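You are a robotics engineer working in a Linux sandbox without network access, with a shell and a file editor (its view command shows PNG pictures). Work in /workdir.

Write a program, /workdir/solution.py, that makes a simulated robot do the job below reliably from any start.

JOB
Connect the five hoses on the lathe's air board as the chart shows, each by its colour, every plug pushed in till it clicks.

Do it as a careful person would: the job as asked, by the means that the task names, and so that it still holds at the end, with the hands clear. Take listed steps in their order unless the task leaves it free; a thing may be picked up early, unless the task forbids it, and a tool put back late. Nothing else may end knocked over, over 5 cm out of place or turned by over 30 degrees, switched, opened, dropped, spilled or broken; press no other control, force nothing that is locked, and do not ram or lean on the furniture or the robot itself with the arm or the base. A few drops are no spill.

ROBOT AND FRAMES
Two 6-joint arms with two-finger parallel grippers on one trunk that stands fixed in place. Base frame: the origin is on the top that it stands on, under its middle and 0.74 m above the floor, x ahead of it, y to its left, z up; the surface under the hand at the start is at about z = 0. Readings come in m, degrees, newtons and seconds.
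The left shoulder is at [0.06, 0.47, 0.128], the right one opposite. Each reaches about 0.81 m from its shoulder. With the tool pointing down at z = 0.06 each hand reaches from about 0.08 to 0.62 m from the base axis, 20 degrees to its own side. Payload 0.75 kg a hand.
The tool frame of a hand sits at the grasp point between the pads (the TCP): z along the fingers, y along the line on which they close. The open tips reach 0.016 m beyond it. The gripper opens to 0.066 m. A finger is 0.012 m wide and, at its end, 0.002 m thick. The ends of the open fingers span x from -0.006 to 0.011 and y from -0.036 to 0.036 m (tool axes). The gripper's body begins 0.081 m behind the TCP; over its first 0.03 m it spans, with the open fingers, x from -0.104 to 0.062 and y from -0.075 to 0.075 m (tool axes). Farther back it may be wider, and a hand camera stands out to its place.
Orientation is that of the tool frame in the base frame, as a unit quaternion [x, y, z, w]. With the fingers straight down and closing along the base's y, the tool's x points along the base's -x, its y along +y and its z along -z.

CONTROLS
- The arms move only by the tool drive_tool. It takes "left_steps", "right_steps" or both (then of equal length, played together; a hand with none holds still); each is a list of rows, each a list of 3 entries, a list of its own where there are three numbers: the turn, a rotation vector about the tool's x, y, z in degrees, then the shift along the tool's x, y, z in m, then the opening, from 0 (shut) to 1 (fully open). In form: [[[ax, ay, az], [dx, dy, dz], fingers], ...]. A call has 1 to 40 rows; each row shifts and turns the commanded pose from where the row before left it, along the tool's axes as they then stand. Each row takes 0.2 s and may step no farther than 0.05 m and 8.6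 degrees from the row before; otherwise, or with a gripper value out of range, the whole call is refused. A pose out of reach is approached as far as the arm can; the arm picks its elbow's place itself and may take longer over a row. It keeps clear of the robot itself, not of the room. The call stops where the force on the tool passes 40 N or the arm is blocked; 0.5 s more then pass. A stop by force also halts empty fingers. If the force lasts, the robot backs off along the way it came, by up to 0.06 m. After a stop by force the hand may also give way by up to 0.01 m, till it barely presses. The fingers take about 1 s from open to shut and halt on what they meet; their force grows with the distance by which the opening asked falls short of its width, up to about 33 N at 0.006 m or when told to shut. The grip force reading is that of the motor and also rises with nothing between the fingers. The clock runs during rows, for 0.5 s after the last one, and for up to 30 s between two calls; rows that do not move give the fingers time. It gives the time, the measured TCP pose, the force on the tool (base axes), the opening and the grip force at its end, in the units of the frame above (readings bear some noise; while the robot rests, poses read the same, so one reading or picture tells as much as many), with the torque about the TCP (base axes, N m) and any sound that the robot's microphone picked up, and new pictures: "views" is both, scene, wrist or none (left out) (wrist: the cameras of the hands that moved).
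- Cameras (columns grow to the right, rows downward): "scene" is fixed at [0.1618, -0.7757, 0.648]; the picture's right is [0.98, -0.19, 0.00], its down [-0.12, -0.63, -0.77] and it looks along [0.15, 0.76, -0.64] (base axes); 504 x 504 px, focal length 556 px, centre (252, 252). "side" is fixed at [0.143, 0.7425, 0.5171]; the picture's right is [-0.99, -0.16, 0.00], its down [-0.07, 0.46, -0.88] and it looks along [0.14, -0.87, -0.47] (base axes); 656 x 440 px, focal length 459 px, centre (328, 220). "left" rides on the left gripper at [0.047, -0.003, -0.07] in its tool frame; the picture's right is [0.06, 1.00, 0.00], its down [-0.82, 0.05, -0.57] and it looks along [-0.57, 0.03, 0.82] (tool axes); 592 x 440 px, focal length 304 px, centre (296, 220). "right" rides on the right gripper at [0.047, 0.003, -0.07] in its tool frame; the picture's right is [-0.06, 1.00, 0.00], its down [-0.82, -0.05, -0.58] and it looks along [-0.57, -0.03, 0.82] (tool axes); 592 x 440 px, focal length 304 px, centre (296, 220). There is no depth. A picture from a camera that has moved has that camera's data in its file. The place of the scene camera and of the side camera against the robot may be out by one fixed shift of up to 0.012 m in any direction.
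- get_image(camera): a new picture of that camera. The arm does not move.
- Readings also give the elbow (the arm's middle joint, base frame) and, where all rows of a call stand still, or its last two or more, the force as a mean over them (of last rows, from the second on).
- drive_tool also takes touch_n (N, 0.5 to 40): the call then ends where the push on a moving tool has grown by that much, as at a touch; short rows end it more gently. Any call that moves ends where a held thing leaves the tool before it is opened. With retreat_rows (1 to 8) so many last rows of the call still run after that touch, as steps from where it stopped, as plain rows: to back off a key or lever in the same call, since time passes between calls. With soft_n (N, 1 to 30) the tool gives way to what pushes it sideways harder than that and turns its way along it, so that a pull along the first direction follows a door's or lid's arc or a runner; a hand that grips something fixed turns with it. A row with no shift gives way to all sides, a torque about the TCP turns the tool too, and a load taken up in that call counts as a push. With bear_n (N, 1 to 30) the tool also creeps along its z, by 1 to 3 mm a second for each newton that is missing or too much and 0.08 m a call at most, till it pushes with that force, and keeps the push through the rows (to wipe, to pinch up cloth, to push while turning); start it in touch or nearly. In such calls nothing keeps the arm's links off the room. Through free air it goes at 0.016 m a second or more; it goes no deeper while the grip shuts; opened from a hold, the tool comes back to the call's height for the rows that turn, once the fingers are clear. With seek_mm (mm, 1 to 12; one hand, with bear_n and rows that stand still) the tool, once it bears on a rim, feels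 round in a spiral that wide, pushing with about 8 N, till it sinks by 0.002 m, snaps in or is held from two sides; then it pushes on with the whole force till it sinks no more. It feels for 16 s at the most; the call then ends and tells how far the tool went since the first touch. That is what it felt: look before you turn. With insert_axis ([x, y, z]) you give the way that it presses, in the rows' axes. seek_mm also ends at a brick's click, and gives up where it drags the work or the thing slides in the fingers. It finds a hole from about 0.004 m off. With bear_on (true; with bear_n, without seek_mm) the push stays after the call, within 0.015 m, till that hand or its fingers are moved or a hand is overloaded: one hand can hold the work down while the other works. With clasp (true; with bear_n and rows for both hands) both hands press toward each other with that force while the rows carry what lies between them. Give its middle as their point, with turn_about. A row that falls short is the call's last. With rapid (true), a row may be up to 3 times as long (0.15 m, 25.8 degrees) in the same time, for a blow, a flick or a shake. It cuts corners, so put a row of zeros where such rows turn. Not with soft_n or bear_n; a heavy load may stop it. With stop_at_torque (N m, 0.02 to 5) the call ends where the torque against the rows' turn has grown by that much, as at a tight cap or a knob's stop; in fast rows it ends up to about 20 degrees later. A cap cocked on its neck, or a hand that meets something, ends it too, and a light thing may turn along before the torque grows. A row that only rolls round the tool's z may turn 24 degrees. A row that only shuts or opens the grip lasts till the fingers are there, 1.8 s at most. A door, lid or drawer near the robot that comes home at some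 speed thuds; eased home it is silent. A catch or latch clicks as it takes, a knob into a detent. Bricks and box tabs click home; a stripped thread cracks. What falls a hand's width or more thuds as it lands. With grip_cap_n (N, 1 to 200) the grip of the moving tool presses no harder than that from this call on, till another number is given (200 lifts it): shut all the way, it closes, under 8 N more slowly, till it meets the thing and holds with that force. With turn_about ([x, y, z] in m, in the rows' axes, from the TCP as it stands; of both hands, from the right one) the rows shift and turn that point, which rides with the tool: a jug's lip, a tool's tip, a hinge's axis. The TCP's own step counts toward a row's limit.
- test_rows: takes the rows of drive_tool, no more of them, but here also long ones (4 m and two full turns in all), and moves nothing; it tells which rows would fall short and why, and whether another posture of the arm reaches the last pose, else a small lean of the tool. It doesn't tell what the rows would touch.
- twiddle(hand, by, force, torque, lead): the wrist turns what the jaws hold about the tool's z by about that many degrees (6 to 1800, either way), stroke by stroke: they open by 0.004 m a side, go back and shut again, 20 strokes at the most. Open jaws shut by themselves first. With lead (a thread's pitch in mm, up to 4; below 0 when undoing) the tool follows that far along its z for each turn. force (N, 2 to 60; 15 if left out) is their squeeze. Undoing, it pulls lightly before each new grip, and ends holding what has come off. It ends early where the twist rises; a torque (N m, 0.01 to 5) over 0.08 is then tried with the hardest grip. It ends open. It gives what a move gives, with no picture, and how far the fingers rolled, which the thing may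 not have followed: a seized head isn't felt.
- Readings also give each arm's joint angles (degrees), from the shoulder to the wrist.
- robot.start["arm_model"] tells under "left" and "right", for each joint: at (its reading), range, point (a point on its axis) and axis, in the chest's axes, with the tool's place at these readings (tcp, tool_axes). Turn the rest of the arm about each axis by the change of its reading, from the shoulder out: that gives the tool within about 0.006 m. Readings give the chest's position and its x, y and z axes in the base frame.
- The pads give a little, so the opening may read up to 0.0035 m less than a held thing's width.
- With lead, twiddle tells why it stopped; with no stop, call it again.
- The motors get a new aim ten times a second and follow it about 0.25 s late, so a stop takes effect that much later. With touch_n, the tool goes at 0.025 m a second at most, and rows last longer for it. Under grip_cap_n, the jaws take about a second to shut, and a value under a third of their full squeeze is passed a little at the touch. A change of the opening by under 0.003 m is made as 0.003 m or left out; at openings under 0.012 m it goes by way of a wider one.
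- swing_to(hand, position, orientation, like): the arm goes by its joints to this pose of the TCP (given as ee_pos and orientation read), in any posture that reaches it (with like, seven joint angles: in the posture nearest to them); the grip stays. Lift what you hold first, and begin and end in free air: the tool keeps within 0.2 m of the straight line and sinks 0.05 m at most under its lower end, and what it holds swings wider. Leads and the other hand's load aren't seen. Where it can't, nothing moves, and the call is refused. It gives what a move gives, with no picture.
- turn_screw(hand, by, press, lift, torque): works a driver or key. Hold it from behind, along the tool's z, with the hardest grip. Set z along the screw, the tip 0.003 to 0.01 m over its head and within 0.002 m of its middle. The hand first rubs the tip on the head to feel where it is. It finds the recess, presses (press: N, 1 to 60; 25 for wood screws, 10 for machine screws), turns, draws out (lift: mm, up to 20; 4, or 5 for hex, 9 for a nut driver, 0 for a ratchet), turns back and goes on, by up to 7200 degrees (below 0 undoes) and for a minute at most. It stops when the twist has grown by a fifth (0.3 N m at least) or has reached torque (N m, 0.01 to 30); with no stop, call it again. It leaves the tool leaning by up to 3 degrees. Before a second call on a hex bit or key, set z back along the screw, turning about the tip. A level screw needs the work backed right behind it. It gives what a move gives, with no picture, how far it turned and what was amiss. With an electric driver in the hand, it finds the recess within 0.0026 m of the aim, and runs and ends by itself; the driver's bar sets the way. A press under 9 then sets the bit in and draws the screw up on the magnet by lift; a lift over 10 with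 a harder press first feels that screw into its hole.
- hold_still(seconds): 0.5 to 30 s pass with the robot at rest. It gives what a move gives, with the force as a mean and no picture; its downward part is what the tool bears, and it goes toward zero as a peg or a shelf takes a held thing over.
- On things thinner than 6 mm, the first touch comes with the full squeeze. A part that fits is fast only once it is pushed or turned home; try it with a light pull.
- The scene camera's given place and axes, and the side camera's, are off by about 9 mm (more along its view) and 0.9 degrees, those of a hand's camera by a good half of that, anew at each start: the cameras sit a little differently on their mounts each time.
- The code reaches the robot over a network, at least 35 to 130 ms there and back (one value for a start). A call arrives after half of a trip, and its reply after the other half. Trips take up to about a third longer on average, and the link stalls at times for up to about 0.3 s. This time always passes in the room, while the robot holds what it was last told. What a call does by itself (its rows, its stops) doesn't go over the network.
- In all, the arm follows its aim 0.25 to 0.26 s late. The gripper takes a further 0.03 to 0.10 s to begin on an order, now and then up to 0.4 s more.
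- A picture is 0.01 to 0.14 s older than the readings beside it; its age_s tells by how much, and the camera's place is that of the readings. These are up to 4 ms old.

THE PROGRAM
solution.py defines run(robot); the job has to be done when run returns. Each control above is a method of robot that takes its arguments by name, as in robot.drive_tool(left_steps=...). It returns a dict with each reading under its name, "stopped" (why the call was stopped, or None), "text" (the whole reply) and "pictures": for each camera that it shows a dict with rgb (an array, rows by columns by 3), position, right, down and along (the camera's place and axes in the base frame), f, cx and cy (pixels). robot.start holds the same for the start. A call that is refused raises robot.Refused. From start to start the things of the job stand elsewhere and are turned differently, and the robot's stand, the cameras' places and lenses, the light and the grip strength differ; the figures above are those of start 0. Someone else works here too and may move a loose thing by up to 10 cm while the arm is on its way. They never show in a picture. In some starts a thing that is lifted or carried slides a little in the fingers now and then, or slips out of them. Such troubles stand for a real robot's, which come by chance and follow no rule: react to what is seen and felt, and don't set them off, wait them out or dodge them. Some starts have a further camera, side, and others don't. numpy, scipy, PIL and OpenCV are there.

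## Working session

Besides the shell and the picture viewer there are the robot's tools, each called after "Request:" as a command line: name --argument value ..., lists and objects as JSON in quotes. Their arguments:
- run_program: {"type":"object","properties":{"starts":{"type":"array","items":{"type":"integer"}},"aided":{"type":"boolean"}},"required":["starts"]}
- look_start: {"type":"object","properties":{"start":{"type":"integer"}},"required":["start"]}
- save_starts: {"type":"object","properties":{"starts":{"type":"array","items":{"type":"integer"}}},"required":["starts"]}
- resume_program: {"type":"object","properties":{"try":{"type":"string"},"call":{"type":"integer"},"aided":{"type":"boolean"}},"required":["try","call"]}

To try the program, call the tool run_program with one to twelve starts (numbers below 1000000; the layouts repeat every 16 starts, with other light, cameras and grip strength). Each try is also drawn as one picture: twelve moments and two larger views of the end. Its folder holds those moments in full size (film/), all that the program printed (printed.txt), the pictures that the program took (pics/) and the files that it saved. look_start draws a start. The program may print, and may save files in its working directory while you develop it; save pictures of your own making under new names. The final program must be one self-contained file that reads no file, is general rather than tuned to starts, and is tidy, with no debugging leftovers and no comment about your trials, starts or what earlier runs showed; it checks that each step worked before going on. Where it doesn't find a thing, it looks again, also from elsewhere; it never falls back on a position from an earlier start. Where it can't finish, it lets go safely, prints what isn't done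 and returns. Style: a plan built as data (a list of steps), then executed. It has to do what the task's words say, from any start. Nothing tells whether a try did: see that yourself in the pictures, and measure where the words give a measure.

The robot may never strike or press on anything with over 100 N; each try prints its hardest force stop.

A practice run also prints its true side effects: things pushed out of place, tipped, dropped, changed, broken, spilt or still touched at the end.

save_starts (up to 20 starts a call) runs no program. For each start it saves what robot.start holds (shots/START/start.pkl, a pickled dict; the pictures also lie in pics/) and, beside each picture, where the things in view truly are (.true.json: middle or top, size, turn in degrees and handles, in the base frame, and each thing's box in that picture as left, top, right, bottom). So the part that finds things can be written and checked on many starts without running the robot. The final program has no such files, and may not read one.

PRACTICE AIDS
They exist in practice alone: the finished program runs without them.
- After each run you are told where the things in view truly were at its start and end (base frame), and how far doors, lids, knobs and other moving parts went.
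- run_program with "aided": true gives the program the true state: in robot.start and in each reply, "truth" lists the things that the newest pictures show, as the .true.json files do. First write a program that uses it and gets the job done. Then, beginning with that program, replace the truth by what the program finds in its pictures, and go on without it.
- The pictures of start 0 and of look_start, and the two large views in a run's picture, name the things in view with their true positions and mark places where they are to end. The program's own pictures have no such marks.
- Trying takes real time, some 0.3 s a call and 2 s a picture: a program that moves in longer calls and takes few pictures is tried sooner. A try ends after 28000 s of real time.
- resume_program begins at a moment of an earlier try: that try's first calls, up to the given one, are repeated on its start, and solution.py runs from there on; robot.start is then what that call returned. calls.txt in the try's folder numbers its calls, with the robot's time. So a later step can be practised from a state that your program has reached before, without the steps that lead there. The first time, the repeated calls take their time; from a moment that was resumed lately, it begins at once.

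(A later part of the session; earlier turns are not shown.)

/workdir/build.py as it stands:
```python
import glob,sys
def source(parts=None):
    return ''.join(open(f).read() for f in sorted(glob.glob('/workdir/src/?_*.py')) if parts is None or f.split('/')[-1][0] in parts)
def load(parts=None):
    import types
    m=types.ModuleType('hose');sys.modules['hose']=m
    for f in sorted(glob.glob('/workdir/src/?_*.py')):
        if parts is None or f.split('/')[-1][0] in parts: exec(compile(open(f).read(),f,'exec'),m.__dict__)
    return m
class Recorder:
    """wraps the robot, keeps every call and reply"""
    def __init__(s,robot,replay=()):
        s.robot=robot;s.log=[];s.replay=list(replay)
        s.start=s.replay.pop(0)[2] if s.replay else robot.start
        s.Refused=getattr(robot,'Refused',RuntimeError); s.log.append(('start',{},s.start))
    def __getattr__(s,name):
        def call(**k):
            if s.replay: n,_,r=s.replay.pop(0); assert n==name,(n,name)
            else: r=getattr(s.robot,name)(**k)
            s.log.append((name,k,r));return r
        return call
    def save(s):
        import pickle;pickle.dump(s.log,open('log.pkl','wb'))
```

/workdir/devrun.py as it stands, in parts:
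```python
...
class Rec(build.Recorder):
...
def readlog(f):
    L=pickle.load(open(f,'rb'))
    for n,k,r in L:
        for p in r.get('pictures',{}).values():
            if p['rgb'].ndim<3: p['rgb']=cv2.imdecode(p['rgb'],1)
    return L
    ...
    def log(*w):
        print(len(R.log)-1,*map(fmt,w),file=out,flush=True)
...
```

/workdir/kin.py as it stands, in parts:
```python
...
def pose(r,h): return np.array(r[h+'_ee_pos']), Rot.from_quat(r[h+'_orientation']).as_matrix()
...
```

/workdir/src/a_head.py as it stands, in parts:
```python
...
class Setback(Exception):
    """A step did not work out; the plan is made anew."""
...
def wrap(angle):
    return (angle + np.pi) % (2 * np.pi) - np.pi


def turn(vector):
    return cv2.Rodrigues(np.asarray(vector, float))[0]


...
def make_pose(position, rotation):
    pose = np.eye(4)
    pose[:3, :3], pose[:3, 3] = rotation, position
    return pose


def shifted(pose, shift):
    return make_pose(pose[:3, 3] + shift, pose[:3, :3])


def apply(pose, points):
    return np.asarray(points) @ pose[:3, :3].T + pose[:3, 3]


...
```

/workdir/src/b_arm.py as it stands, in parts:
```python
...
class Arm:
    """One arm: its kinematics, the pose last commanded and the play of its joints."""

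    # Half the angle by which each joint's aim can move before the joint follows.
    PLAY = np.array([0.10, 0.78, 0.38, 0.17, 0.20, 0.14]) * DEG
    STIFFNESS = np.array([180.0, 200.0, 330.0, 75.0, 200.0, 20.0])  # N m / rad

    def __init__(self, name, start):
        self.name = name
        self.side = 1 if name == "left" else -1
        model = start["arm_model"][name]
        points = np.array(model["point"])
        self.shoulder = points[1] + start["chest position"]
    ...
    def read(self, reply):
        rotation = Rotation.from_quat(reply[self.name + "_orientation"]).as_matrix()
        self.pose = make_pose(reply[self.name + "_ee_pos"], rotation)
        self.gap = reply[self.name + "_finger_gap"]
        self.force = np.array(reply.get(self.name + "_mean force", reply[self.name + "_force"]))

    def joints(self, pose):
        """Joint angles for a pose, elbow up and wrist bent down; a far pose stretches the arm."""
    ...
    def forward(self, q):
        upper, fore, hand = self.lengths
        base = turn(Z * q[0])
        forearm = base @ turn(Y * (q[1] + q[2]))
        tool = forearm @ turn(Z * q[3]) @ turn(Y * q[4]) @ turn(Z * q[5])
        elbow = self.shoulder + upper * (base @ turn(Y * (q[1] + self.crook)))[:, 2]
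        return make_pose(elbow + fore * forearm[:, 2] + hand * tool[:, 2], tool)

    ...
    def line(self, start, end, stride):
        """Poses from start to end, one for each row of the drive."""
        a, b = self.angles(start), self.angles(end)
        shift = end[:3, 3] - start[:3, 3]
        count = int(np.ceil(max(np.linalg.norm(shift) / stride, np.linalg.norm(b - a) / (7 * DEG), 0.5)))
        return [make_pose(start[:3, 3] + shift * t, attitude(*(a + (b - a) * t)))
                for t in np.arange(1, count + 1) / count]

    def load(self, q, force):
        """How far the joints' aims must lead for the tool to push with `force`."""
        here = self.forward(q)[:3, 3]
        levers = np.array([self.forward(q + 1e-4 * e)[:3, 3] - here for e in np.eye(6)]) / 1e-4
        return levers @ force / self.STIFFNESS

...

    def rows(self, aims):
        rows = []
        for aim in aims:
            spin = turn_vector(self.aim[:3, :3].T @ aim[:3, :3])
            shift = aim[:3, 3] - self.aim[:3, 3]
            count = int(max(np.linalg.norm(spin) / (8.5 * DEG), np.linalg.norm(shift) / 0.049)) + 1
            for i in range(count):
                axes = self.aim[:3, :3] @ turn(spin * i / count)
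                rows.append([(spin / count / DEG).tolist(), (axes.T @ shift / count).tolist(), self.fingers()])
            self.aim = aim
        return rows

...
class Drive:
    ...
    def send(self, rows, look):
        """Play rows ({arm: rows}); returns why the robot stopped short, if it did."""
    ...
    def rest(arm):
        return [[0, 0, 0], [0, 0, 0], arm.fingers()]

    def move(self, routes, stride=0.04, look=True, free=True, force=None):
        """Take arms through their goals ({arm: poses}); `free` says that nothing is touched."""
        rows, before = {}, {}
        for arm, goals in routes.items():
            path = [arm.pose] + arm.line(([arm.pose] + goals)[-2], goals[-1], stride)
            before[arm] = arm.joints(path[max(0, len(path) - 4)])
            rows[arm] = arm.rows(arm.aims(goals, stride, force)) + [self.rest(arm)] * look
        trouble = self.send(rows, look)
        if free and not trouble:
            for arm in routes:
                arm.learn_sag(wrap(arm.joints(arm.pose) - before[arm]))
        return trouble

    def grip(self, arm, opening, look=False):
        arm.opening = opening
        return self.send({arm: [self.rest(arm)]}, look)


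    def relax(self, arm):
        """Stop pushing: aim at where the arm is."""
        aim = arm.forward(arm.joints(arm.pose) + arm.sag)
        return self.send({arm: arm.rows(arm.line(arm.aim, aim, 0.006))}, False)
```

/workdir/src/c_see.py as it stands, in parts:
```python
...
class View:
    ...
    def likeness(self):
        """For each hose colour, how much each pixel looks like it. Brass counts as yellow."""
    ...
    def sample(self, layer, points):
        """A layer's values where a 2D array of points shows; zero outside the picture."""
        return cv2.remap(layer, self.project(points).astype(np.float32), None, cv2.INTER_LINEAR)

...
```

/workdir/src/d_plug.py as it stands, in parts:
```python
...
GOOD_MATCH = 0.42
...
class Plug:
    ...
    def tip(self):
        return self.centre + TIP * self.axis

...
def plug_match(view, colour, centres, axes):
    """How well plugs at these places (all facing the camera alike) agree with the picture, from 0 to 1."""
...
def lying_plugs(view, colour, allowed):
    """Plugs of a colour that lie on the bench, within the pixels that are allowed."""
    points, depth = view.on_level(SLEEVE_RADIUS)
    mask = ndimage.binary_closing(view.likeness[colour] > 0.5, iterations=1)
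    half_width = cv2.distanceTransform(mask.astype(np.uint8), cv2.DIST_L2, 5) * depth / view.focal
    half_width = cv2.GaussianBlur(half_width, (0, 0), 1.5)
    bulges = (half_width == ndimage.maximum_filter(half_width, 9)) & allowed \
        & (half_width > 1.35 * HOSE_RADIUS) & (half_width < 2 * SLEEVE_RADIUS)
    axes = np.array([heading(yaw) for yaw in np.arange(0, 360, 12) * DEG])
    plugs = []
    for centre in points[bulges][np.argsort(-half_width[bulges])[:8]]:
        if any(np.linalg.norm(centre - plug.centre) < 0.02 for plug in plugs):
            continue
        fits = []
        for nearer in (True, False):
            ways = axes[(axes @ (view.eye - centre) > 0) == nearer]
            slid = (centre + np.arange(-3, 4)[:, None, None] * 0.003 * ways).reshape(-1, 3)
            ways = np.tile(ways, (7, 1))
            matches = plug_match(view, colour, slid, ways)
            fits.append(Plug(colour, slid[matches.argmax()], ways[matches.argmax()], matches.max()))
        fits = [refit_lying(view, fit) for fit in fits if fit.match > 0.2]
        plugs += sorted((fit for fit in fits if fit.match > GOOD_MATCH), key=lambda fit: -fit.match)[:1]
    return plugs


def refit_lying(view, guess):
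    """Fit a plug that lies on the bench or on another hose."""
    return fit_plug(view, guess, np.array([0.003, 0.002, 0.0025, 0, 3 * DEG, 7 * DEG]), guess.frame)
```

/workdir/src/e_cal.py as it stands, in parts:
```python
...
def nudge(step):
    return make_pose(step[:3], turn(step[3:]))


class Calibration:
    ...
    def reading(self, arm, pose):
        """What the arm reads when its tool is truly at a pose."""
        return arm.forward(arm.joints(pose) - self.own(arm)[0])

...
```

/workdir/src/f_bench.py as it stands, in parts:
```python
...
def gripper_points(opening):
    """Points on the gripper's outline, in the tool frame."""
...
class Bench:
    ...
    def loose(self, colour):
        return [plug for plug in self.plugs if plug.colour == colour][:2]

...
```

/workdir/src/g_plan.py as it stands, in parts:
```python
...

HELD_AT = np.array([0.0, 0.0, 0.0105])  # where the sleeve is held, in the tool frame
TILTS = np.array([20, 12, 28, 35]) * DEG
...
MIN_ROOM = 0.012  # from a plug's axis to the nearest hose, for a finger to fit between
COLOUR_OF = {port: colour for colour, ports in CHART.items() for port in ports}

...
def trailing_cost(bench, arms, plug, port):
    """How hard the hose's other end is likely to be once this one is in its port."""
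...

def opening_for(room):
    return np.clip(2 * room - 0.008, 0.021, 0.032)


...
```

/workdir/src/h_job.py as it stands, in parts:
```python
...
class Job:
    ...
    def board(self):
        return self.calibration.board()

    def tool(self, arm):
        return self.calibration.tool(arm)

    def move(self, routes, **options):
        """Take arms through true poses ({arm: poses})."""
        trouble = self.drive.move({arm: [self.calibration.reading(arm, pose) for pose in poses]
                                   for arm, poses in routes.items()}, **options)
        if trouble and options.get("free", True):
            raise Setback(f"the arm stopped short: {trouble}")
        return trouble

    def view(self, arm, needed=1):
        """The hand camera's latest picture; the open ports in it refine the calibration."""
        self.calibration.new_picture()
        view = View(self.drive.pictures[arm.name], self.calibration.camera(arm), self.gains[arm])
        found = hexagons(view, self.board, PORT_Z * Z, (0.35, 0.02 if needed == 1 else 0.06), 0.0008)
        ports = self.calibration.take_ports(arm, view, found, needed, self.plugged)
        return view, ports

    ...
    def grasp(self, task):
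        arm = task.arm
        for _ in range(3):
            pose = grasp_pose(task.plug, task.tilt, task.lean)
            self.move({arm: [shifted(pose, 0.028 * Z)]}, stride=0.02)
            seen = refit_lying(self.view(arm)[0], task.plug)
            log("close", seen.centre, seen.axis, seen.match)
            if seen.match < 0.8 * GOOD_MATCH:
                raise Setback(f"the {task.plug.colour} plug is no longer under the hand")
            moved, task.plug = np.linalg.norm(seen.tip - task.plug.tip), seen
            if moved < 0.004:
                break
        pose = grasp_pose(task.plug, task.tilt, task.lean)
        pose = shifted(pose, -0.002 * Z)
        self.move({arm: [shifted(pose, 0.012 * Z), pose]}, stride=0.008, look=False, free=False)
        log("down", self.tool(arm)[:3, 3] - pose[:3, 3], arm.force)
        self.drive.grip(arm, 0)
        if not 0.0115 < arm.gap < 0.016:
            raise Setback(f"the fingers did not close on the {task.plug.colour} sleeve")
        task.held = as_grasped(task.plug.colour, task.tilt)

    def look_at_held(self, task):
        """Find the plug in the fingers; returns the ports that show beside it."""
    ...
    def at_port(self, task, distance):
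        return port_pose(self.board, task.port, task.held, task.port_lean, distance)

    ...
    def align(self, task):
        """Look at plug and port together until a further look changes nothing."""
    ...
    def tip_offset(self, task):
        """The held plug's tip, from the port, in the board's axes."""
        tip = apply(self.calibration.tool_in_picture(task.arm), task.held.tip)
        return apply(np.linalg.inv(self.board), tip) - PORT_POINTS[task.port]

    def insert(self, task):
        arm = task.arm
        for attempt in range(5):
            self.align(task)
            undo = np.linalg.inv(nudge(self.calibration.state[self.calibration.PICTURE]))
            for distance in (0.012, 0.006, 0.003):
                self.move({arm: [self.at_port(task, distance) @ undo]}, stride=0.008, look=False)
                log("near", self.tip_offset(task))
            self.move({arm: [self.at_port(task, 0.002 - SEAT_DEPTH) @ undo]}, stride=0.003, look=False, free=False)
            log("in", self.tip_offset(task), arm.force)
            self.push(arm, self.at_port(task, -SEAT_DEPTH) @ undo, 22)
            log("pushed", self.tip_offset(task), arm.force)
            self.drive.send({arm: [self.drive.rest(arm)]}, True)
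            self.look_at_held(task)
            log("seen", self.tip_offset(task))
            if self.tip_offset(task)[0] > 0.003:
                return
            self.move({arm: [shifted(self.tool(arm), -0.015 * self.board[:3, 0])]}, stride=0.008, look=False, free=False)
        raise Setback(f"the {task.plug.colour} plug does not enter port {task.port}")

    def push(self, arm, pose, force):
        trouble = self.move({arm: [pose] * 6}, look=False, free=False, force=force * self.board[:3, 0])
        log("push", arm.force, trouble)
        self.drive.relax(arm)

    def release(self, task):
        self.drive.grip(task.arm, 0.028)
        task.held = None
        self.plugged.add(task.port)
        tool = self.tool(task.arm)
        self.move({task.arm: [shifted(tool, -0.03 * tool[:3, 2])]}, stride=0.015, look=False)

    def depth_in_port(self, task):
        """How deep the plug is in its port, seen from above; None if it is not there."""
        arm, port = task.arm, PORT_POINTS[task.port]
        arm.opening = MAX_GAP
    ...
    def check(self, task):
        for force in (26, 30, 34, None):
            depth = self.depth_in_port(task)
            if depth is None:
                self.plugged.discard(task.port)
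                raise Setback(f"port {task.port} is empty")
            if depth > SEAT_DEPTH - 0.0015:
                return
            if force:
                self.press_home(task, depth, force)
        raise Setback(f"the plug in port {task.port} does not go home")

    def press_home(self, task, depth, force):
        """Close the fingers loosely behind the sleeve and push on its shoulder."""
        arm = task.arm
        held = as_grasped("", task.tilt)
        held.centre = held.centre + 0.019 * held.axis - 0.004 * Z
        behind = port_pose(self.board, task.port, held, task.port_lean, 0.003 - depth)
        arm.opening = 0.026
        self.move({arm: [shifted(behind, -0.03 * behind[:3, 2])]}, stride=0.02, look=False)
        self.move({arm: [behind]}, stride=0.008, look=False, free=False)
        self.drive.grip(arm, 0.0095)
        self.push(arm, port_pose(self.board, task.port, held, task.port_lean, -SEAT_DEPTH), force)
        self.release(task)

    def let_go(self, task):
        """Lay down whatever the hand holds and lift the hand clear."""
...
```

```bash
cd /workdir; cat runs/014_start0/o.txt | cut -c1-330 | head -90
```

```text
8 bench [[white (378.0 -237.4 7.6) -73 0.77 0.0300] [white (302.2 90.2 8.0) 105 0.77 0.0106] [red (136.2 -50.4 7.6) 101 0.76 0.0300] [red (213.1 -379.9 8.0) -75 0.75 0.0300] [yellow (268.4 -26.1 7.7) 85 0.74 0.0300] [blue (177.9 284.7 7.4) 90 0.74 0.0300] [blue (176.7 -50.2 7.0) -92 0.73 0.0300] [green (229.7 -74.9 7.6) 99 0.73 
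8 task right OPEN (285.0 -409.1 7.3) 20.00 0.0000 0.0000 0.56
9 hover 0.0033 (286.5 -406.8 8.4) (172.0 -984.9 20.8) 0.67 0.0300
10 close (286.9 -406.9 7.0) (169.5 -985.1 28.8) 0.61
11 down (0.3 0.5 2.8) (-3.1 4.5 24.0)
13 held (-1.4 -0.4 11.8) (-951.6 -4.0 307.2) 0.64 0.0135 [B OPEN]
14 held (-1.4 -0.4 11.8) (-952.3 -8.0 305.0) 0.64 0.0135 [OPEN]
14 align 0.0048 (-0.1 -0.0 -0.1 0.0 -0.4 0.0)
15 held (-1.7 -0.4 12.1) (-952.0 -4.5 305.9) 0.64 0.0135 [OPEN]
15 align 0.0025 (-0.1 0.0 -0.1 -0.1 -0.4 -0.1)
16 near (-13.7 -0.0 -2.3)
17 near (-6.2 0.1 -0.4)
18 near (-2.8 0.4 0.3)
19 in (0.5 0.3 -1.1) (-21.4 -4.3 4.1)
20 push (-25.3 -1.3 -4.5) None
21 pushed (8.4 -0.1 -0.9) (3.4 0.7 -1.9)
22 held (-0.8 -0.4 10.9) (-967.9 -3.0 251.2) 0.54 0.0135 [CLOSE]
22 seen (7.3 0.0 1.6)
25 depth OPEN 0.0074 0.70 0.96 (0.0 0.1 0.8)
28 bench [[white (302.9 90.2 8.3) 104 0.77 0.0114] [white (379.1 -237.8 7.9) -78 0.77 0.0300] [red (135.7 -51.3 7.2) 101 0.76 0.0300] [blue (177.2 -52.6 7.5) -92 0.75 0.0300] [red (213.3 -380.1 7.5) -75 0.75 0.0300] [blue (178.9 285.0 6.8) 88 0.73 0.0300] [yellow (268.5 -27.7 7.3) -98 0.73 0.0300] [yellow (310.7 307.0 7.6) 81 0.
28 task right B (180.4 -144.3 7.1) 20.00 0.0000 0.0000 -1.00
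29 hover 0.0024 (180.5 -143.0 8.7) (-403.2 914.5 33.6) 0.69 0.0242
30 close (180.5 -142.9 8.0) (-398.8 916.0 44.5) 0.65
31 down (1.0 -0.3 3.1) (0.7 -0.5 17.4)
33 held (-2.3 -0.2 12.8) (-951.5 9.6 307.4) 0.62 0.0135 [B]
34 held (-1.6 -0.2 12.4) (-959.5 13.0 281.4) 0.62 0.0135 [B]
34 align 0.0020 (0.0 -0.1 0.0 0.2 0.1 0.4)
35 near (-12.6 -0.4 -0.2)
36 near (-6.1 0.7 0.4)
37 near (-3.0 0.4 0.2)
38 in (-0.7 1.2 -2.3) (-21.6 -13.6 2.5)
39 push (-37.8 -12.3 0.6) None
40 pushed (2.0 0.8 -3.8) (-0.9 -0.1 -1.1)
41 held (0.1 -0.2 11.7) (-980.5 2.0 196.4) 0.58 0.0135 [CLOSE B]
41 seen (-0.0 0.5 -1.4)
43 held (0.5 -0.3 11.4) (-979.0 -3.4 204.0) 0.63 0.0135 [B]
43 align 0.0022 (0.1 -0.3 0.2 0.3 0.6 0.7)
44 near (-14.2 0.2 0.7)
45 near (-5.4 -0.4 -0.2)
46 near (-3.2 0.0 0.5)
47 in (3.2 -0.1 0.5) (-13.9 -11.7 2.0)
48 push (-28.5 -7.2 -2.0) None
49 pushed (8.0 0.0 0.4) (-1.2 0.1 2.6)
50 held (0.7 -0.3 11.2) (-974.7 -5.7 223.4) 0.56 0.0135 [CLOSE]
50 seen (7.7 -0.0 0.4)
53 depth B 0.0085 0.69 0.97 (0.0 0.1 0.3)
56 bench [[white (303.1 90.2 7.6) 104 0.78 0.0115] [white (379.6 -237.3 7.4) -73 0.77 0.0300] [red (135.6 -51.1 7.2) 105 0.75 0.0300] [red (213.4 -380.0 7.7) -75 0.75 0.0300] [blue (178.5 285.1 7.1) 88 0.74 0.0300] [yellow (268.4 -26.3 7.7) 85 0.73 0.0300] [blue (176.9 -51.3 6.7) -91 0.73 0.0300] [yellow (310.6 307.0 7.6) 81 0.7
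56 task right GAUGE (268.4 -26.3 7.7) 20.00 0.0000 0.0000 0.65
57 SETBACK the yellow plug is no longer where it was seen
62 bench [[white (379.5 -237.5 7.9) -78 0.77 0.0300] [white (303.1 89.9 7.7) 104 0.77 0.0115] [red (135.4 -51.2 7.2) 102 0.77 0.0300] [red (213.5 -379.9 7.8) -75 0.75 0.0300] [yellow (268.4 -26.9 8.0) 85 0.74 0.0300] [blue (178.2 285.3 6.9) 88 0.74 0.0300] [blue (177.2 -52.4 8.0) -91 0.73 0.0300] [yellow (310.2 307.0 7.9) 81 0.7
62 task right CLOSE (213.5 -379.9 7.8) 20.00 0.0000 0.0000 0.85
63 hover 0.0018 (212.1 -379.3 7.5) (243.4 -969.5 29.2) 0.71 0.0300
64 close (212.1 -379.2 6.4) (228.4 -972.9 36.0) 0.66
65 down (-0.2 0.1 3.1) (-4.5 3.4 27.0)
66 SETBACK the fingers did not close on the red sleeve
71 bench [[white (379.6 -236.9 7.5) -73 0.77 0.0300] [white (302.8 89.9 8.0) 103 0.76 0.0114] [red (135.1 -51.2 7.5) 107 0.76 0.0300] [red (214.0 -379.7 7.6) -75 0.75 0.0300] [blue (177.1 -52.1 7.7) -91 0.74 0.0300] [blue (178.5 285.4 6.9) 88 0.73 0.0300] [yellow (268.1 -27.7 8.0) -97 0.72 0.0300] [yellow (310.1 306.6 7.9) 81 0.
71 task left GAUGE (268.1 -27.7 8.0) 20.00 0.0000 0.0000 0.63
72 hover 0.0012 (267.8 -28.4 8.2) (-101.0 -994.9 7.9) 0.69 0.0300
73 close (267.8 -27.7 7.4) (-126.2 -991.2 41.0) 0.67
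74 down (0.2 -1.4 5.4) (-0.8 -0.6 3.5)
76 held (0.2 -0.0 12.0) (-949.8 -5.4 312.8) 0.55 0.0135 [A P TEST]
77 held (-0.0 0.1 12.5) (-950.5 -4.1 310.6) 0.57 0.0135 [GAUGE]
77 align 0.0014 (0.0 -0.2 0.0 0.3 0.1 0.6)
78 near (-12.2 1.0 -1.1)
79 near (-7.3 0.7 -0.4)
80 near (-2.4 1.5 1.0)
81 in (0.0 -0.7 -0.1) (-17.6 21.2 3.1)
82 push (-26.2 10.8 0.6) None
83 pushed (9.6 -0.2 -0.1) (2.3 -4.1 3.2)
84 held (0.1 0.0 12.1) (-962.3 -3.2 271.9) 0.48 0.0135 [VALVE]
84 seen (9.4 -0.1 1.5)
87 depth GAUGE 0.0091 0.60 0.95 (0.0 0.5 0.4)
90 bench [[white (302.2 90.7 7.9) 104 0.79 0.0228] [white (379.0 -236.9 7.9) -78 0.77 0.0300] [red (134.5 -51.6 7.5) 101 0.76 0.0300] [blue (176.5 -51.8 7.3) -91 0.76 0.0300] [red (213.9 -379.4 7.6) -75 0.75 0.0300] [blue (177.7 285.6 7.4) 88 0.74 0.0300] [yellow (206.2 244.5 8.1) 107 0.71 0.0249]]
90 task left TEST (206.2 244.5 8.1) 20.00 10.00 0.0000 -0.70
91 hover 0.0014 (204.8 244.3 7.5) (-283.2 958.9 -17.1) 0.70 0.0274
92 close (205.3 243.7 7.7) (-259.0 965.4 30.3) 0.66
93 down (0.6 0.3 5.3) (1.1 -1.7 22.7)
95 held (-0.5 0.3 12.9) (-947.7 27.8 317.8) 0.56 0.0135 []
96 held (-0.8 0.3 13.5) (-948.7 24.3 315.3) 0.56 0.0135 []
96 align 0.0149 (0.0 0.0 0.0 0.0 0.0 0.0)
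97 held (-1.0 0.1 13.5) (-952.6 11.8 304.0) 0.60 0.0135 [TEST]
97 align 0.0022 (0.0 0.1 0.0 -0.1 0.1 -0.2)
98 near (-12.3 -0.4 -1.9)
99 near (-6.2 1.3 -0.7)
100 near (-3.5 -0.6 0.0)
101 in (-0.9 -2.8 -1.7) (-15.6 10.1 1.6)
102 push (-35.1 10.4 -0.5) None
103 pushed (0.1 -3.0 -3.9) (-3.4 3.5 -2.1)
104 held (-0.2 0.4 13.3) (-966.8 16.5 255.0) 0.54 0.0135 [OUT SUPPLY]
104 seen (-0.5 -2.6 -2.1)
```

```bash
cd /workdir; grep -v "bench\|near\|held\|align\|close\|hover" runs/014_start0/o.txt | cut -c1-200 | tail -n +28; tail -3 runs/014_start0/o.txt | cut -c1-300; cat > z.py <<'E'
import devrun,collections
L=devrun.readlog('runs/014_start0/log.pkl')
c=collections.Counter(k for n,_,r in L for k in r);print(c)
for i,(n,k,r) in enumerate(L):
    for key in r:
        if c[key]<30 and i and 'allow' not in key or key=='stopped' and r[key]: print(i,key,r[key])
E
python3 z.py | cut -c1-900
```

```text
84 seen (9.4 -0.1 1.5)
87 depth GAUGE 0.0091 0.60 0.95 (0.0 0.5 0.4)
90 task left TEST (206.2 244.5 8.1) 20.00 10.00 0.0000 -0.70
93 down (0.6 0.3 5.3) (1.1 -1.7 22.7)
101 in (-0.9 -2.8 -1.7) (-15.6 10.1 1.6)
102 push (-35.1 10.4 -0.5) None
103 pushed (0.1 -3.0 -3.9) (-3.4 3.5 -2.1)
104 seen (-0.5 -2.6 -2.1)
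110 in (-0.4 -2.2 -2.0) (-15.3 10.6 0.1)
111 push (-35.4 9.7 1.0) None
112 pushed (1.2 -2.6 -3.1) (-3.3 4.1 -1.1)
113 seen (-0.5 -2.9 -2.1)
120 in (0.6 -0.4 0.1) (-16.7 12.7 2.2)
121 push (-27.4 6.0 -0.2) None
122 pushed (8.9 -0.1 0.4) (-6.2 6.7 -7.0)
123 seen (8.1 -0.1 2.1)
126 depth TEST 0.0085 0.63 0.96 (0.0 0.3 0.7)
129 task left OUT (177.3 285.4 7.4) 20.00 0.0000 0.0000 1.08
132 down (-0.9 -0.2 3.2) (-1.1 -0.5 19.6)
139 in (-0.1 -0.4 -0.5) (-17.6 9.3 5.1)
140 push (-27.3 6.8 0.4) None
141 pushed (8.2 0.4 -1.1) (-3.0 2.6 -0.5)
142 seen (7.9 0.2 0.6)
145 depth OUT 0.0077 0.70 0.94 (0.0 0.5 0.6)
148 task left SUPPLY (145.7 51.0 6.6) 20.00 0.0000 0.0000 -1.00
151 down (-0.5 2.1 3.6) (0.2 14.6 35.1)
158 in (-1.0 -2.1 -1.7) (-13.7 11.8 -0.5)
159 push (-32.7 11.2 1.7) None
160 pushed (-0.6 -3.1 -2.6) (-0.1 -1.3 -0.8)
161 seen (-1.3 -2.7 -2.2)
168 in (-1.0 -0.6 -0.7) (-13.8 13.9 1.3)
169 push (1.7 -3.1 -0.5) stopped in row 6 (left hand): the force on the tool passed its limit at 40 N (the readings are from after the stop); the commanded pose is now the measured one
170 pushed (0.6 -0.8 -1.1) (1.6 -2.4 0.1)
171 seen (-1.2 -0.8 -0.6)
178 in (-1.3 -1.4 -0.6) (-14.8 14.8 1.1)
179 push (-35.1 14.3 1.4) None
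180 pushed (0.9 -1.3 -1.4) (2.8 -5.2 1.1)
181 seen (-2.0 -2.1 -0.5)
188 in (-0.0 -0.8 0.0) (-15.7 16.1 1.8)
189 push (-28.8 12.8 0.4) None
190 pushed (8.2 -0.2 0.5) (0.6 -3.8 1.7)
191 seen (7.4 0.5 1.7)
194 depth SUPPLY 0.0081 0.69 0.94 (0.0 0.2 0.7)
197 task right A (134.5 -50.6 7.4) 20.00 0.0000 0.0000 1.41
200 down (0.5 1.6 3.6) (1.4 0.8 11.5)
207 in (-0.1 0.4 -0.2) (-18.5 -15.7 3.1)
208 push (-18.5 -2.9 -1.0) None
209 pushed (11.1 0.1 -0.2) (4.7 5.3 2.4)
210 seen (9.8 -0.0 1.3)
213 depth A 0.0096 0.60 0.92 (0.0 0.2 -0.0)
216 task right CLOSE (178.0 -349.8 7.6) 20.00 -10.00 0.0000 -0.72
219 down (1.0 0.5 5.3) (2.3 -0.9 36.1)
227 in (3.2 -0.2 0.4) (-16.4 -7.5 2.0)
228 push (-32.3 -7.5 -1.1) None
229 pushed (9.2 0.2 0.6) (-1.8 -1.7 -3.2)
230 seen (8.2 0.6 1.8)
233 depth CLOSE 0.0091 0.66 0.92 (0.0 0.0 0.3)
244 left [VALVE P]
233 depth CLOSE 0.0091 0.66 0.92 (0.0 0.0 0.3)
243 bench [[white (379.2 -237.5 7.5) -76 0.78 0.0300] [white (302.5 89.7 7.4) 104 0.77 0.0007] [yellow (305.5 115.7 8.3) 31 0.57 0.0003]]
244 left [VALVE P]
Counter({'stopped': 245, 't': 245, 'left_ee_pos': 245, 'left_orientation': 245, 'left_force': 245, 'left_torque': 245, 'left_finger_gap': 245, 'left_finger_force': 245, 'left_joint angles': 245, 'left_elbow': 245, 'right_ee_pos': 245, 'right_orientation': 245, 'right_force': 245, 'right_torque': 245, 'right_finger_gap': 245, 'right_finger_force': 245, 'right_joint angles': 245, 'right_elbow': 245, 'chest position': 245, 'chest axes': 245, 'truth': 245, 'pictures': 245, 'stops so far': 179, "left joints allow a turn about the tool's z of": 166, "right joints allow a turn about the tool's z of": 134, 'left_mean force': 34, 'right_mean force': 34, 'arm_model': 1, 'stopped in row 1 (right hand)': 1, 'stopped in row 6 (left hand)': 1})
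66 stopped stopped in row 1 (right hand): the force on the tool passed its limit at 40 N (the readings are from after the stop); the commanded pose is now the measured one
66 stopped in row 1 (right hand) the force on the tool passed its limit at 40 N (the readings are from after the stop); the commanded pose is now the measured one
169 stopped stopped in row 6 (left hand): the force on the tool passed its limit at 40 N (the readings are from after the stop); the commanded pose is now the measured one
169 stopped in row 6 (left hand) the force on the tool passed its limit at 40 N (the readings are from after the stop); the commanded pose is now the measured one
```

View /workdir/runs/014_start0/film.png

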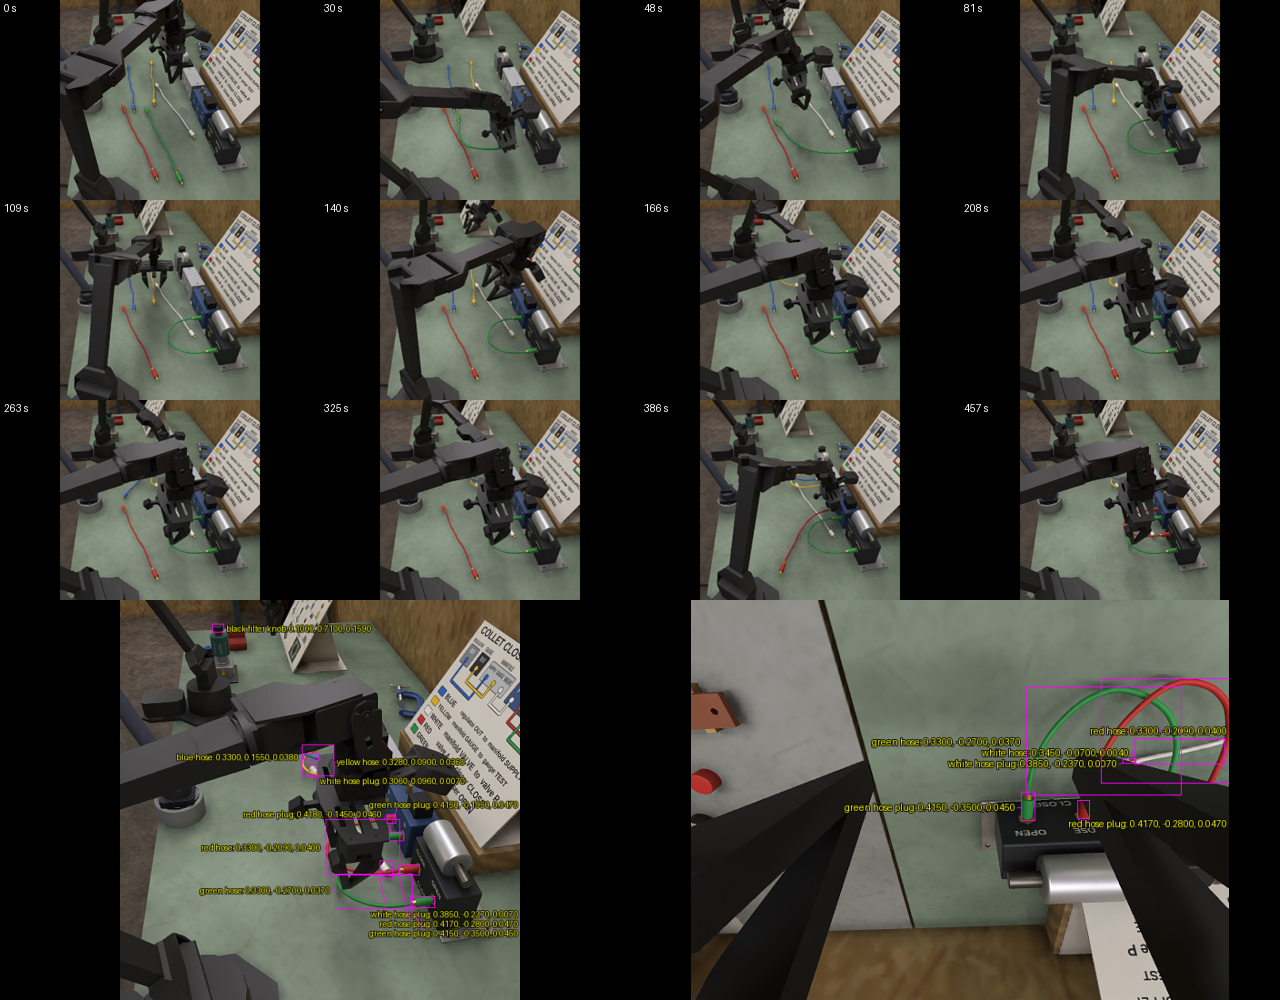

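```bash
cd /workdir; cat > an_j.py <<'E'
import devrun,build,sys,numpy as np,cv2
H=build.load();DEG=H.DEG
def moves(f):
    L=devrun.readlog(f);st=L[0][2];out=[]
    for name in('left','right'):
        a=H.Arm(name,st);aim=a.pose.copy()
        for i,(n,k,r) in enumerate(L[1:],1):
            q0=a.joints(a.pose);A=[a.joints(aim)];f0=a.force
            for row in k.get(name+'_steps',[]):
                aim=aim@H.make_pose(row[1],H.turn(np.array(row[0])*DEG));A.append(a.joints(aim))
            a.read(r)
            if r['stopped'] and name+'_steps' in k: aim=a.pose.copy();continue
            if len(A)>1: out.append(dict(i=i,arm=name,q0=q0/DEG,q1=a.joints(a.pose)/DEG,A=np.array(A)/DEG,pose=a.pose,force=a.force,gap=a.gap))
    return out
if __name__=='__main__':
    np.set_printoptions(precision=2,suppress=True,linewidth=200,floatmode='fixed',sign=' ')
    for m in moves(sys.argv[1]):
        if any(a<=m['i']<=b for a,b in zip(map(int,sys.argv[2::2]),map(int,sys.argv[3::2]))):
            print(m['i'],m['arm'][0],len(m['A'])-1,'dq',m['q1']-m['q0'],'lead',m['A'][-1]-m['q1'])
E
python3 an_j.py runs/014_start0/log.pkl 14 19 34 38 43 47 97 101 106 110 154 158 164 168
```

```text
97 l 3 dq [ 0.27  1.75 -0.11  0.00 -0.12  0.25] lead [ 0.04  0.63 -0.57  0.90  0.22 -0.31]
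98 l 4 dq [ 2.65  2.23 -3.14 -1.88  1.03  3.43] lead [-0.08  0.45 -0.63  1.32  0.41 -0.91]
99 l 2 dq [ 0.37  0.55 -0.98  0.80  0.69 -0.16] lead [ 0.07  0.35 -0.67  1.05  0.11 -0.53]
100 l 2 dq [ 0.36  0.20 -0.52 -0.69 -0.28  0.40] lead [ 0.18  0.37 -0.71  0.69 -0.22  0.15]
101 l 4 dq [ 0.39  0.89 -1.31 -1.07  0.74  1.73] lead [ 0.71  0.36 -0.82  1.44 -0.20 -0.10]
106 l 4 dq [-1.27 -1.92  1.69 -1.63  0.85 -0.22] lead [-0.07 -1.59  0.22  0.55  0.15 -0.28]
107 l 4 dq [ 2.30  1.11 -3.01 -1.23  1.41  2.40] lead [ 0.27  0.45 -0.65  0.57 -0.01 -0.06]
108 l 2 dq [ 0.82  1.02 -1.01 -0.34 -0.02  0.54] lead [ 0.19  0.56 -0.82  0.75  0.11  0.11]
109 l 2 dq [ 0.25  0.45 -0.53  0.40 -0.03  0.50] lead [ 0.17  0.55 -0.98  0.79  0.40  0.16]
110 l 4 dq [ 0.20  0.98 -1.50 -0.81  1.09  1.02] lead [ 0.75  0.47 -1.11  0.73 -0.02  0.18]
154 l 5 dq [ 3.91  5.37 -3.71 -1.46 -2.81  2.82] lead [ 0.22  0.10 -0.26  0.43 -0.32  0.17]
155 l 4 dq [ 2.58  1.18 -2.49 -1.28  0.40  3.77] lead [ 0.17  0.15 -0.35  0.69  0.08 -0.13]
156 l 2 dq [ 0.60  0.78 -1.41  0.05  0.34  0.60] lead [ 0.11  0.03 -0.07  1.08 -0.00 -0.26]
157 l 2 dq [ 0.25  0.18 -0.24 -0.13  0.14  0.34] lead [ 0.10  0.04 -0.10  0.82 -0.09 -0.34]
158 l 4 dq [ 0.25  0.80 -1.22 -0.61  0.50  0.88] lead [ 0.61  0.11 -0.37  1.29 -0.29 -0.30]
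164 l 3 dq [-0.07 -0.73  0.30 -0.54 -0.47 -0.06] lead [-0.14 -1.96  0.40  0.75 -0.17 -0.28]
165 l 4 dq [ 2.18  1.24 -3.16 -0.22  1.00  2.90] lead [ 0.14  0.05 -0.13  0.69  0.10 -0.06]
166 l 2 dq [ 0.65  1.16 -1.01 -0.35  0.52  1.09] lead [ 0.17 -0.03  0.04  0.82 -0.27 -0.38]
167 l 2 dq [ 0.29  0.10 -0.23  0.30 -0.36  0.00] lead [ 0.20  0.11 -0.11  0.90 -0.54 -0.33]
168 l 4 dq [ 0.29  0.73 -1.17 -0.73  0.83  0.31] lead [ 0.71  0.39 -0.60  0.82 -0.42  0.39]
14 r 6 dq [-4.96 11.37 -4.19  1.85 -6.99 -5.66] lead [-0.13  0.73 -0.47 -0.39 -0.74  0.02]
15 r 3 dq [-0.08 -0.27  0.70 -0.04 -0.58  0.13] lead [-0.06 -0.77  0.37 -0.28 -0.42 -0.18]
16 r 4 dq [-1.48  3.23 -3.16  0.99  0.33 -2.58] lead [-0.12  0.70 -0.75 -0.48  0.22  0.03]
17 r 3 dq [-0.44  0.98 -1.65  0.14  0.68 -0.39] lead [-0.15  0.55 -0.56 -0.55 -0.10  0.21]
18 r 2 dq [-0.32  0.22 -0.26  0.24 -0.57 -0.34] lead [-0.10  0.64 -0.68 -0.74 -0.18  0.40]
19 r 4 dq [-0.38  1.08 -1.41  0.77  1.29 -1.03] lead [-0.28  0.86 -0.91 -1.35 -0.56  0.72]
34 r 6 dq [-4.87  7.40 -2.60  1.29 -5.12 -3.09] lead [-0.15  0.66 -0.46 -0.17 -0.68  0.11]
35 r 4 dq [-2.85  2.55 -3.86  2.29  0.78 -4.73] lead [-0.20  0.99 -1.14  0.14  0.51 -0.17]
36 r 2 dq [-0.59  1.01 -1.78  0.50  1.02 -0.95] lead [-0.29  0.99 -1.05  0.17  0.46 -0.33]
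37 r 2 dq [-0.32  0.48 -0.71  0.09  0.43 -0.44] lead [-0.39  0.85 -0.76  0.22  0.07 -0.45]
38 r 4 dq [-0.45  0.91 -1.13  1.09  0.72 -0.85] lead [-0.85  0.72 -0.75 -0.52 -1.17 -0.81]
43 r 4 dq [ 0.34 -1.69  1.18  3.79  1.93 -2.54] lead [ 0.00 -1.06  0.20  0.37  0.21 -0.57]
44 r 4 dq [-1.63  1.78 -3.18  0.64  1.07 -2.94] lead [-0.27  0.62 -0.48 -0.07 -0.38 -0.12]
45 r 3 dq [-0.70  0.85 -0.94 -0.51 -0.45 -0.28] lead [-0.25  0.60 -0.54 -0.19 -0.64 -0.13]
46 r 2 dq [-0.25  0.15 -0.40  0.28  0.05 -0.43] lead [-0.26  0.79 -0.75  0.17 -0.01 -0.08]
47 r 4 dq [-0.68  0.89 -1.42  0.37  0.63 -0.61] lead [-0.36  1.05 -1.02  0.01 -0.02 -0.36]
```

```bash
cd /workdir; python3 - <<'E'
import re
def sub(f,*pairs):
    s=open('src/'+f).read()
    for a,b in zip(pairs[::2],pairs[1::2]):
        assert a in s,(f,a);s=s.replace(a,b)
    open('src/'+f,'w').write(s)
open('ed.py','w').write('''def sub(f,*pairs):
    s=open('/workdir/src/'+f).read()
    for a,b in zip(pairs[::2],pairs[1::2]):
        assert s.count(a)==1,(f,s.count(a),a);s=s.replace(a,b)
    open('/workdir/src/'+f,'w').write(s)
def between(f,a,b,new):
    s=open('/workdir/src/'+f).read();i=s.index(a);j=s.index(b,i) if b else len(s)
    open('/workdir/src/'+f,'w').write(s[:i]+new+s[j:])
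''')
from ed import *
sub('b_arm.py','[0.10, 0.78, 0.38, 0.17, 0.20, 0.14]','[0.10, 0.75, 0.38, 0.12, 0.15, 0.10]')
between('b_arm.py','    def load(self','    def rows(self','''    def aims(self, goals, stride):
        """Poses to command so that the tool, in spite of the play, passes through the goals."""
        path = [self.pose]
        for goal in goals:
            path += self.line(path[-1], goal, stride)
        q = np.array([self.joints(pose) for pose in path])
        lead = np.clip(wrap(self.joints(self.aim) - q[0]) - self.sag, -self.PLAY, self.PLAY)
        aims = []
        for i in range(1, len(q)):
            step = wrap(q[i] - q[i - 1])
            lead = np.where(np.abs(step) > 0.02 * DEG, np.sign(step) * self.PLAY, lead)
            if i == 1 and stride < 0.02:
                aims.append(self.forward(q[0] + self.sag + lead))
            aims.append(self.forward(q[i] + self.sag + lead))
        return aims

    def pushing_aims(self, pose, way, forces):
        """Poses to command so that the tool, on its way to a pose and held up there, exerts these forces."""
        q = self.joints(pose)
        levers = np.array([(self.forward(q + 1e-4 * e) - pose)[:3, 3] for e in np.eye(6)]) / 1e-4
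        onward = self.sag + np.sign(wrap(self.joints(shifted(pose, 0.002 * way)) - q)) * self.PLAY
        return [self.forward(q + onward + levers @ force / self.STIFFNESS) for force in forces]

''')
sub('b_arm.py','look=True, free=True, force=None):','look=True, free=True):','arm.aims(goals, stride, force)','arm.aims(goals, stride)',
'''    def relax(self, arm):''','''    def push(self, arm, pose, way, forces):
        return self.send({arm: arm.rows(arm.pushing_aims(pose, way, forces))}, False)

    def relax(self, arm, look=False):''','''arm.line(arm.aim, aim, 0.006))}, False)''','''arm.line(arm.aim, aim, 0.006)) + [self.rest(arm)] * look}, look)''')
sub('d_plug.py','''        plugs += sorted((fit for fit in fits if fit.match > GOOD_MATCH), key=lambda fit: -fit.match)[:1]
''','''        fits = [fit for fit in fits if fit.match > GOOD_MATCH and hose_behind(view, fit) > -0.3]
        plugs += sorted(fits, key=lambda fit: -fit.match - 0.2 * hose_behind(view, fit))[:1]
''','''def refit_lying''','''def hose_behind(view, plug):
    """From 1, if a hose of the plug's colour leaves its tail, to -1, if one seems to leave its tip."""
    stations = np.array([[-1], [1]]) * np.linspace(0.031, 0.040, 4)
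    behind, ahead = view.sample(view.likeness[plug.colour], plug.centre + stations[..., None] * plug.axis)
    return behind.mean() - ahead.mean()


def refit_lying''','''            matches = plug_match(view, colour, slid, ways)
''','''            beyond = view.sample(view.likeness[colour], (slid + 0.036 * ways)[None])[0]
            matches = plug_match(view, colour, slid, ways) * (1 - 0.4 * beyond)
''')
sub('g_plan.py','[0.0, 0.0, 0.0105]','[0.0, 0.0, 0.012]','''def opening_for''','''def covering_cost(bench, colour, plugged):
    """A cost for the loose plugs that would lie under the loops once this hose is connected."""
    looped = [ports for name, ports in CHART.items() if name == colour or plugged.issuperset(ports)]
    cost = 0
    for other in CHART.keys() - {colour}:
        places = [apply(np.linalg.inv(bench.board), plug.centre) for plug in bench.loose(other)]
        cost += sum(x > -LOOP_REACH and any(PORT_Y[right] - 0.04 < y < PORT_Y[left] + 0.04 for left, right in looped)
                    for x, y, _ in places) ** 2
    return cost


def opening_for''','''                task.cost += -1 if second_end else trailing_cost(bench, arms, plug, port) \\
                    + 4 * (bench.board[0, 3] - plug.centre[0])
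''','''                from_board = bench.board[0, 3] - np.mean([end.centre[0] for end in bench.loose(plug.colour)])
                task.cost += -2 if second_end else trailing_cost(bench, arms, plug, port) \\
                    + 12 * min(from_board, LOOP_REACH) + 1.2 * covering_cost(bench, plug.colour, plugged)
''','COLOUR_OF =','LOOP_REACH = 0.19  # how far a connected hose stands out from the board\nCOLOUR_OF =')
sub('h_job.py','''        pose = shifted(pose, -0.002 * Z)
''','''        lowest = apply(pose, gripper_points(arm.opening))[:, 2].min()
        pose = shifted(pose, min(0, lowest + 0.0005) * pose[:3, 2])
''','''        self.drive.grip(arm, 0)
''','''        if self.drive.grip(arm, 0):
            self.drive.grip(arm, 0)
''')
between('h_job.py','    def insert(self','    def release(self','''    def insert(self, task):
        arm = task.arm
        for attempt in range(8):
            self.align(task)
            undo = np.linalg.inv(nudge(self.calibration.state[self.calibration.PICTURE]))
            for distance in (0.013, 0.007, 0.0035, 0.0028, 0.0025, 0.0025):
                self.move({arm: [self.at_port(task, distance) @ undo]}, stride=0.008, look=False, free=distance > 0.003)
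                log("near", self.tip_offset(task))
                if distance < 0.004 and np.linalg.norm(self.tip_offset(task)[1:]) < 0.0006:
                    break
            self.push(arm, self.at_port(task, 0) @ undo, [(force, 0) for force in (0, 4, 8, 12, 16, 19)])
            log("in", self.tip_offset(task), arm.force)
            if self.tip_offset(task)[0] < 0.0045:
                self.push(arm, self.at_port(task, 0) @ undo, [(17, side) for side in np.linspace(4, 9, 12)] + [(19, 0)])
                log("wiggled", self.tip_offset(task), arm.force)
            if self.tip_offset(task)[0] > 0.004:
                self.push(arm, self.at_port(task, -SEAT_DEPTH) @ undo, [(force, 0) for force in (18, 21, 23)])
                log("pushed", self.tip_offset(task), arm.force)
            self.drive.relax(arm, look=True)
            self.look_at_held(task)
            log("seen", self.tip_offset(task))
            if self.tip_offset(task)[0] > 0.003:
                return
            self.move({arm: [shifted(self.tool(arm), -0.015 * self.board[:3, 0])]}, stride=0.008, look=False, free=False)
        raise Setback(f"the {task.plug.colour} plug does not enter port {task.port}")

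    def push(self, arm, pose, forces):
        """Push towards the board, row by row with (force ahead, force sideways); the latter circles."""
        circling = [self.board[:3, :3] @ [ahead, side * np.cos(i), side * np.sin(i)]
                    for i, (ahead, side) in enumerate(forces)]
        trouble = self.drive.push(arm, self.calibration.reading(arm, pose), self.board[:3, 0], circling)
        if trouble:
            log("STOP", trouble)

''')
sub('h_job.py','''task.port_lean, -SEAT_DEPTH), force)
''','''task.port_lean, -SEAT_DEPTH),
                  [(part, 0) for part in np.linspace(0, force, 6)])
        self.drive.relax(arm)
''','if depth > SEAT_DEPTH - 0.0015:','if depth > SEAT_DEPTH - 0.001:')
E
cat > rep.py <<'E'
"""summary of runs: python3 rep.py 015"""
import sys,glob,re,os
for d in sorted(x for a in sys.argv[1:] for x in glob.glob(f'/workdir/runs/{a}*')):
    if not os.path.exists(d+'/o.txt'): continue
    T=open(d+'/o.txt').read().split('\n');o=[]
    for l in T:
        w=l.split()
        if len(w)<2: continue
        if w[1]=='task': o.append(f'|{w[0]}:{w[2][0]}{w[3]}'+(f'/{float(w[8]):.0f}' if float(w[8]) else '')+' ')
        elif w[1]=='in': o.append('i')
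        elif w[1]=='wiggled': o.append('w')
        elif w[1]=='pushed': o.append('P')
        elif w[1]=='depth': o.append(' %.1f '%(float(w[3])*1000))
        elif w[1]=='SETBACK': o.append(' !'+' '.join(w[2:])+' ')
        elif w[1] in('STOP',): o.append('S')
        elif w[1] in('left','drag','verify'): o.append('|'+l[:70]+' ')
        elif not w[0].isdigit(): o.append('\n'+l)
    print(d.split('/')[-1],''.join(o))
E
python3 -c "import build;build.load()"
```

```text
(no output)
```

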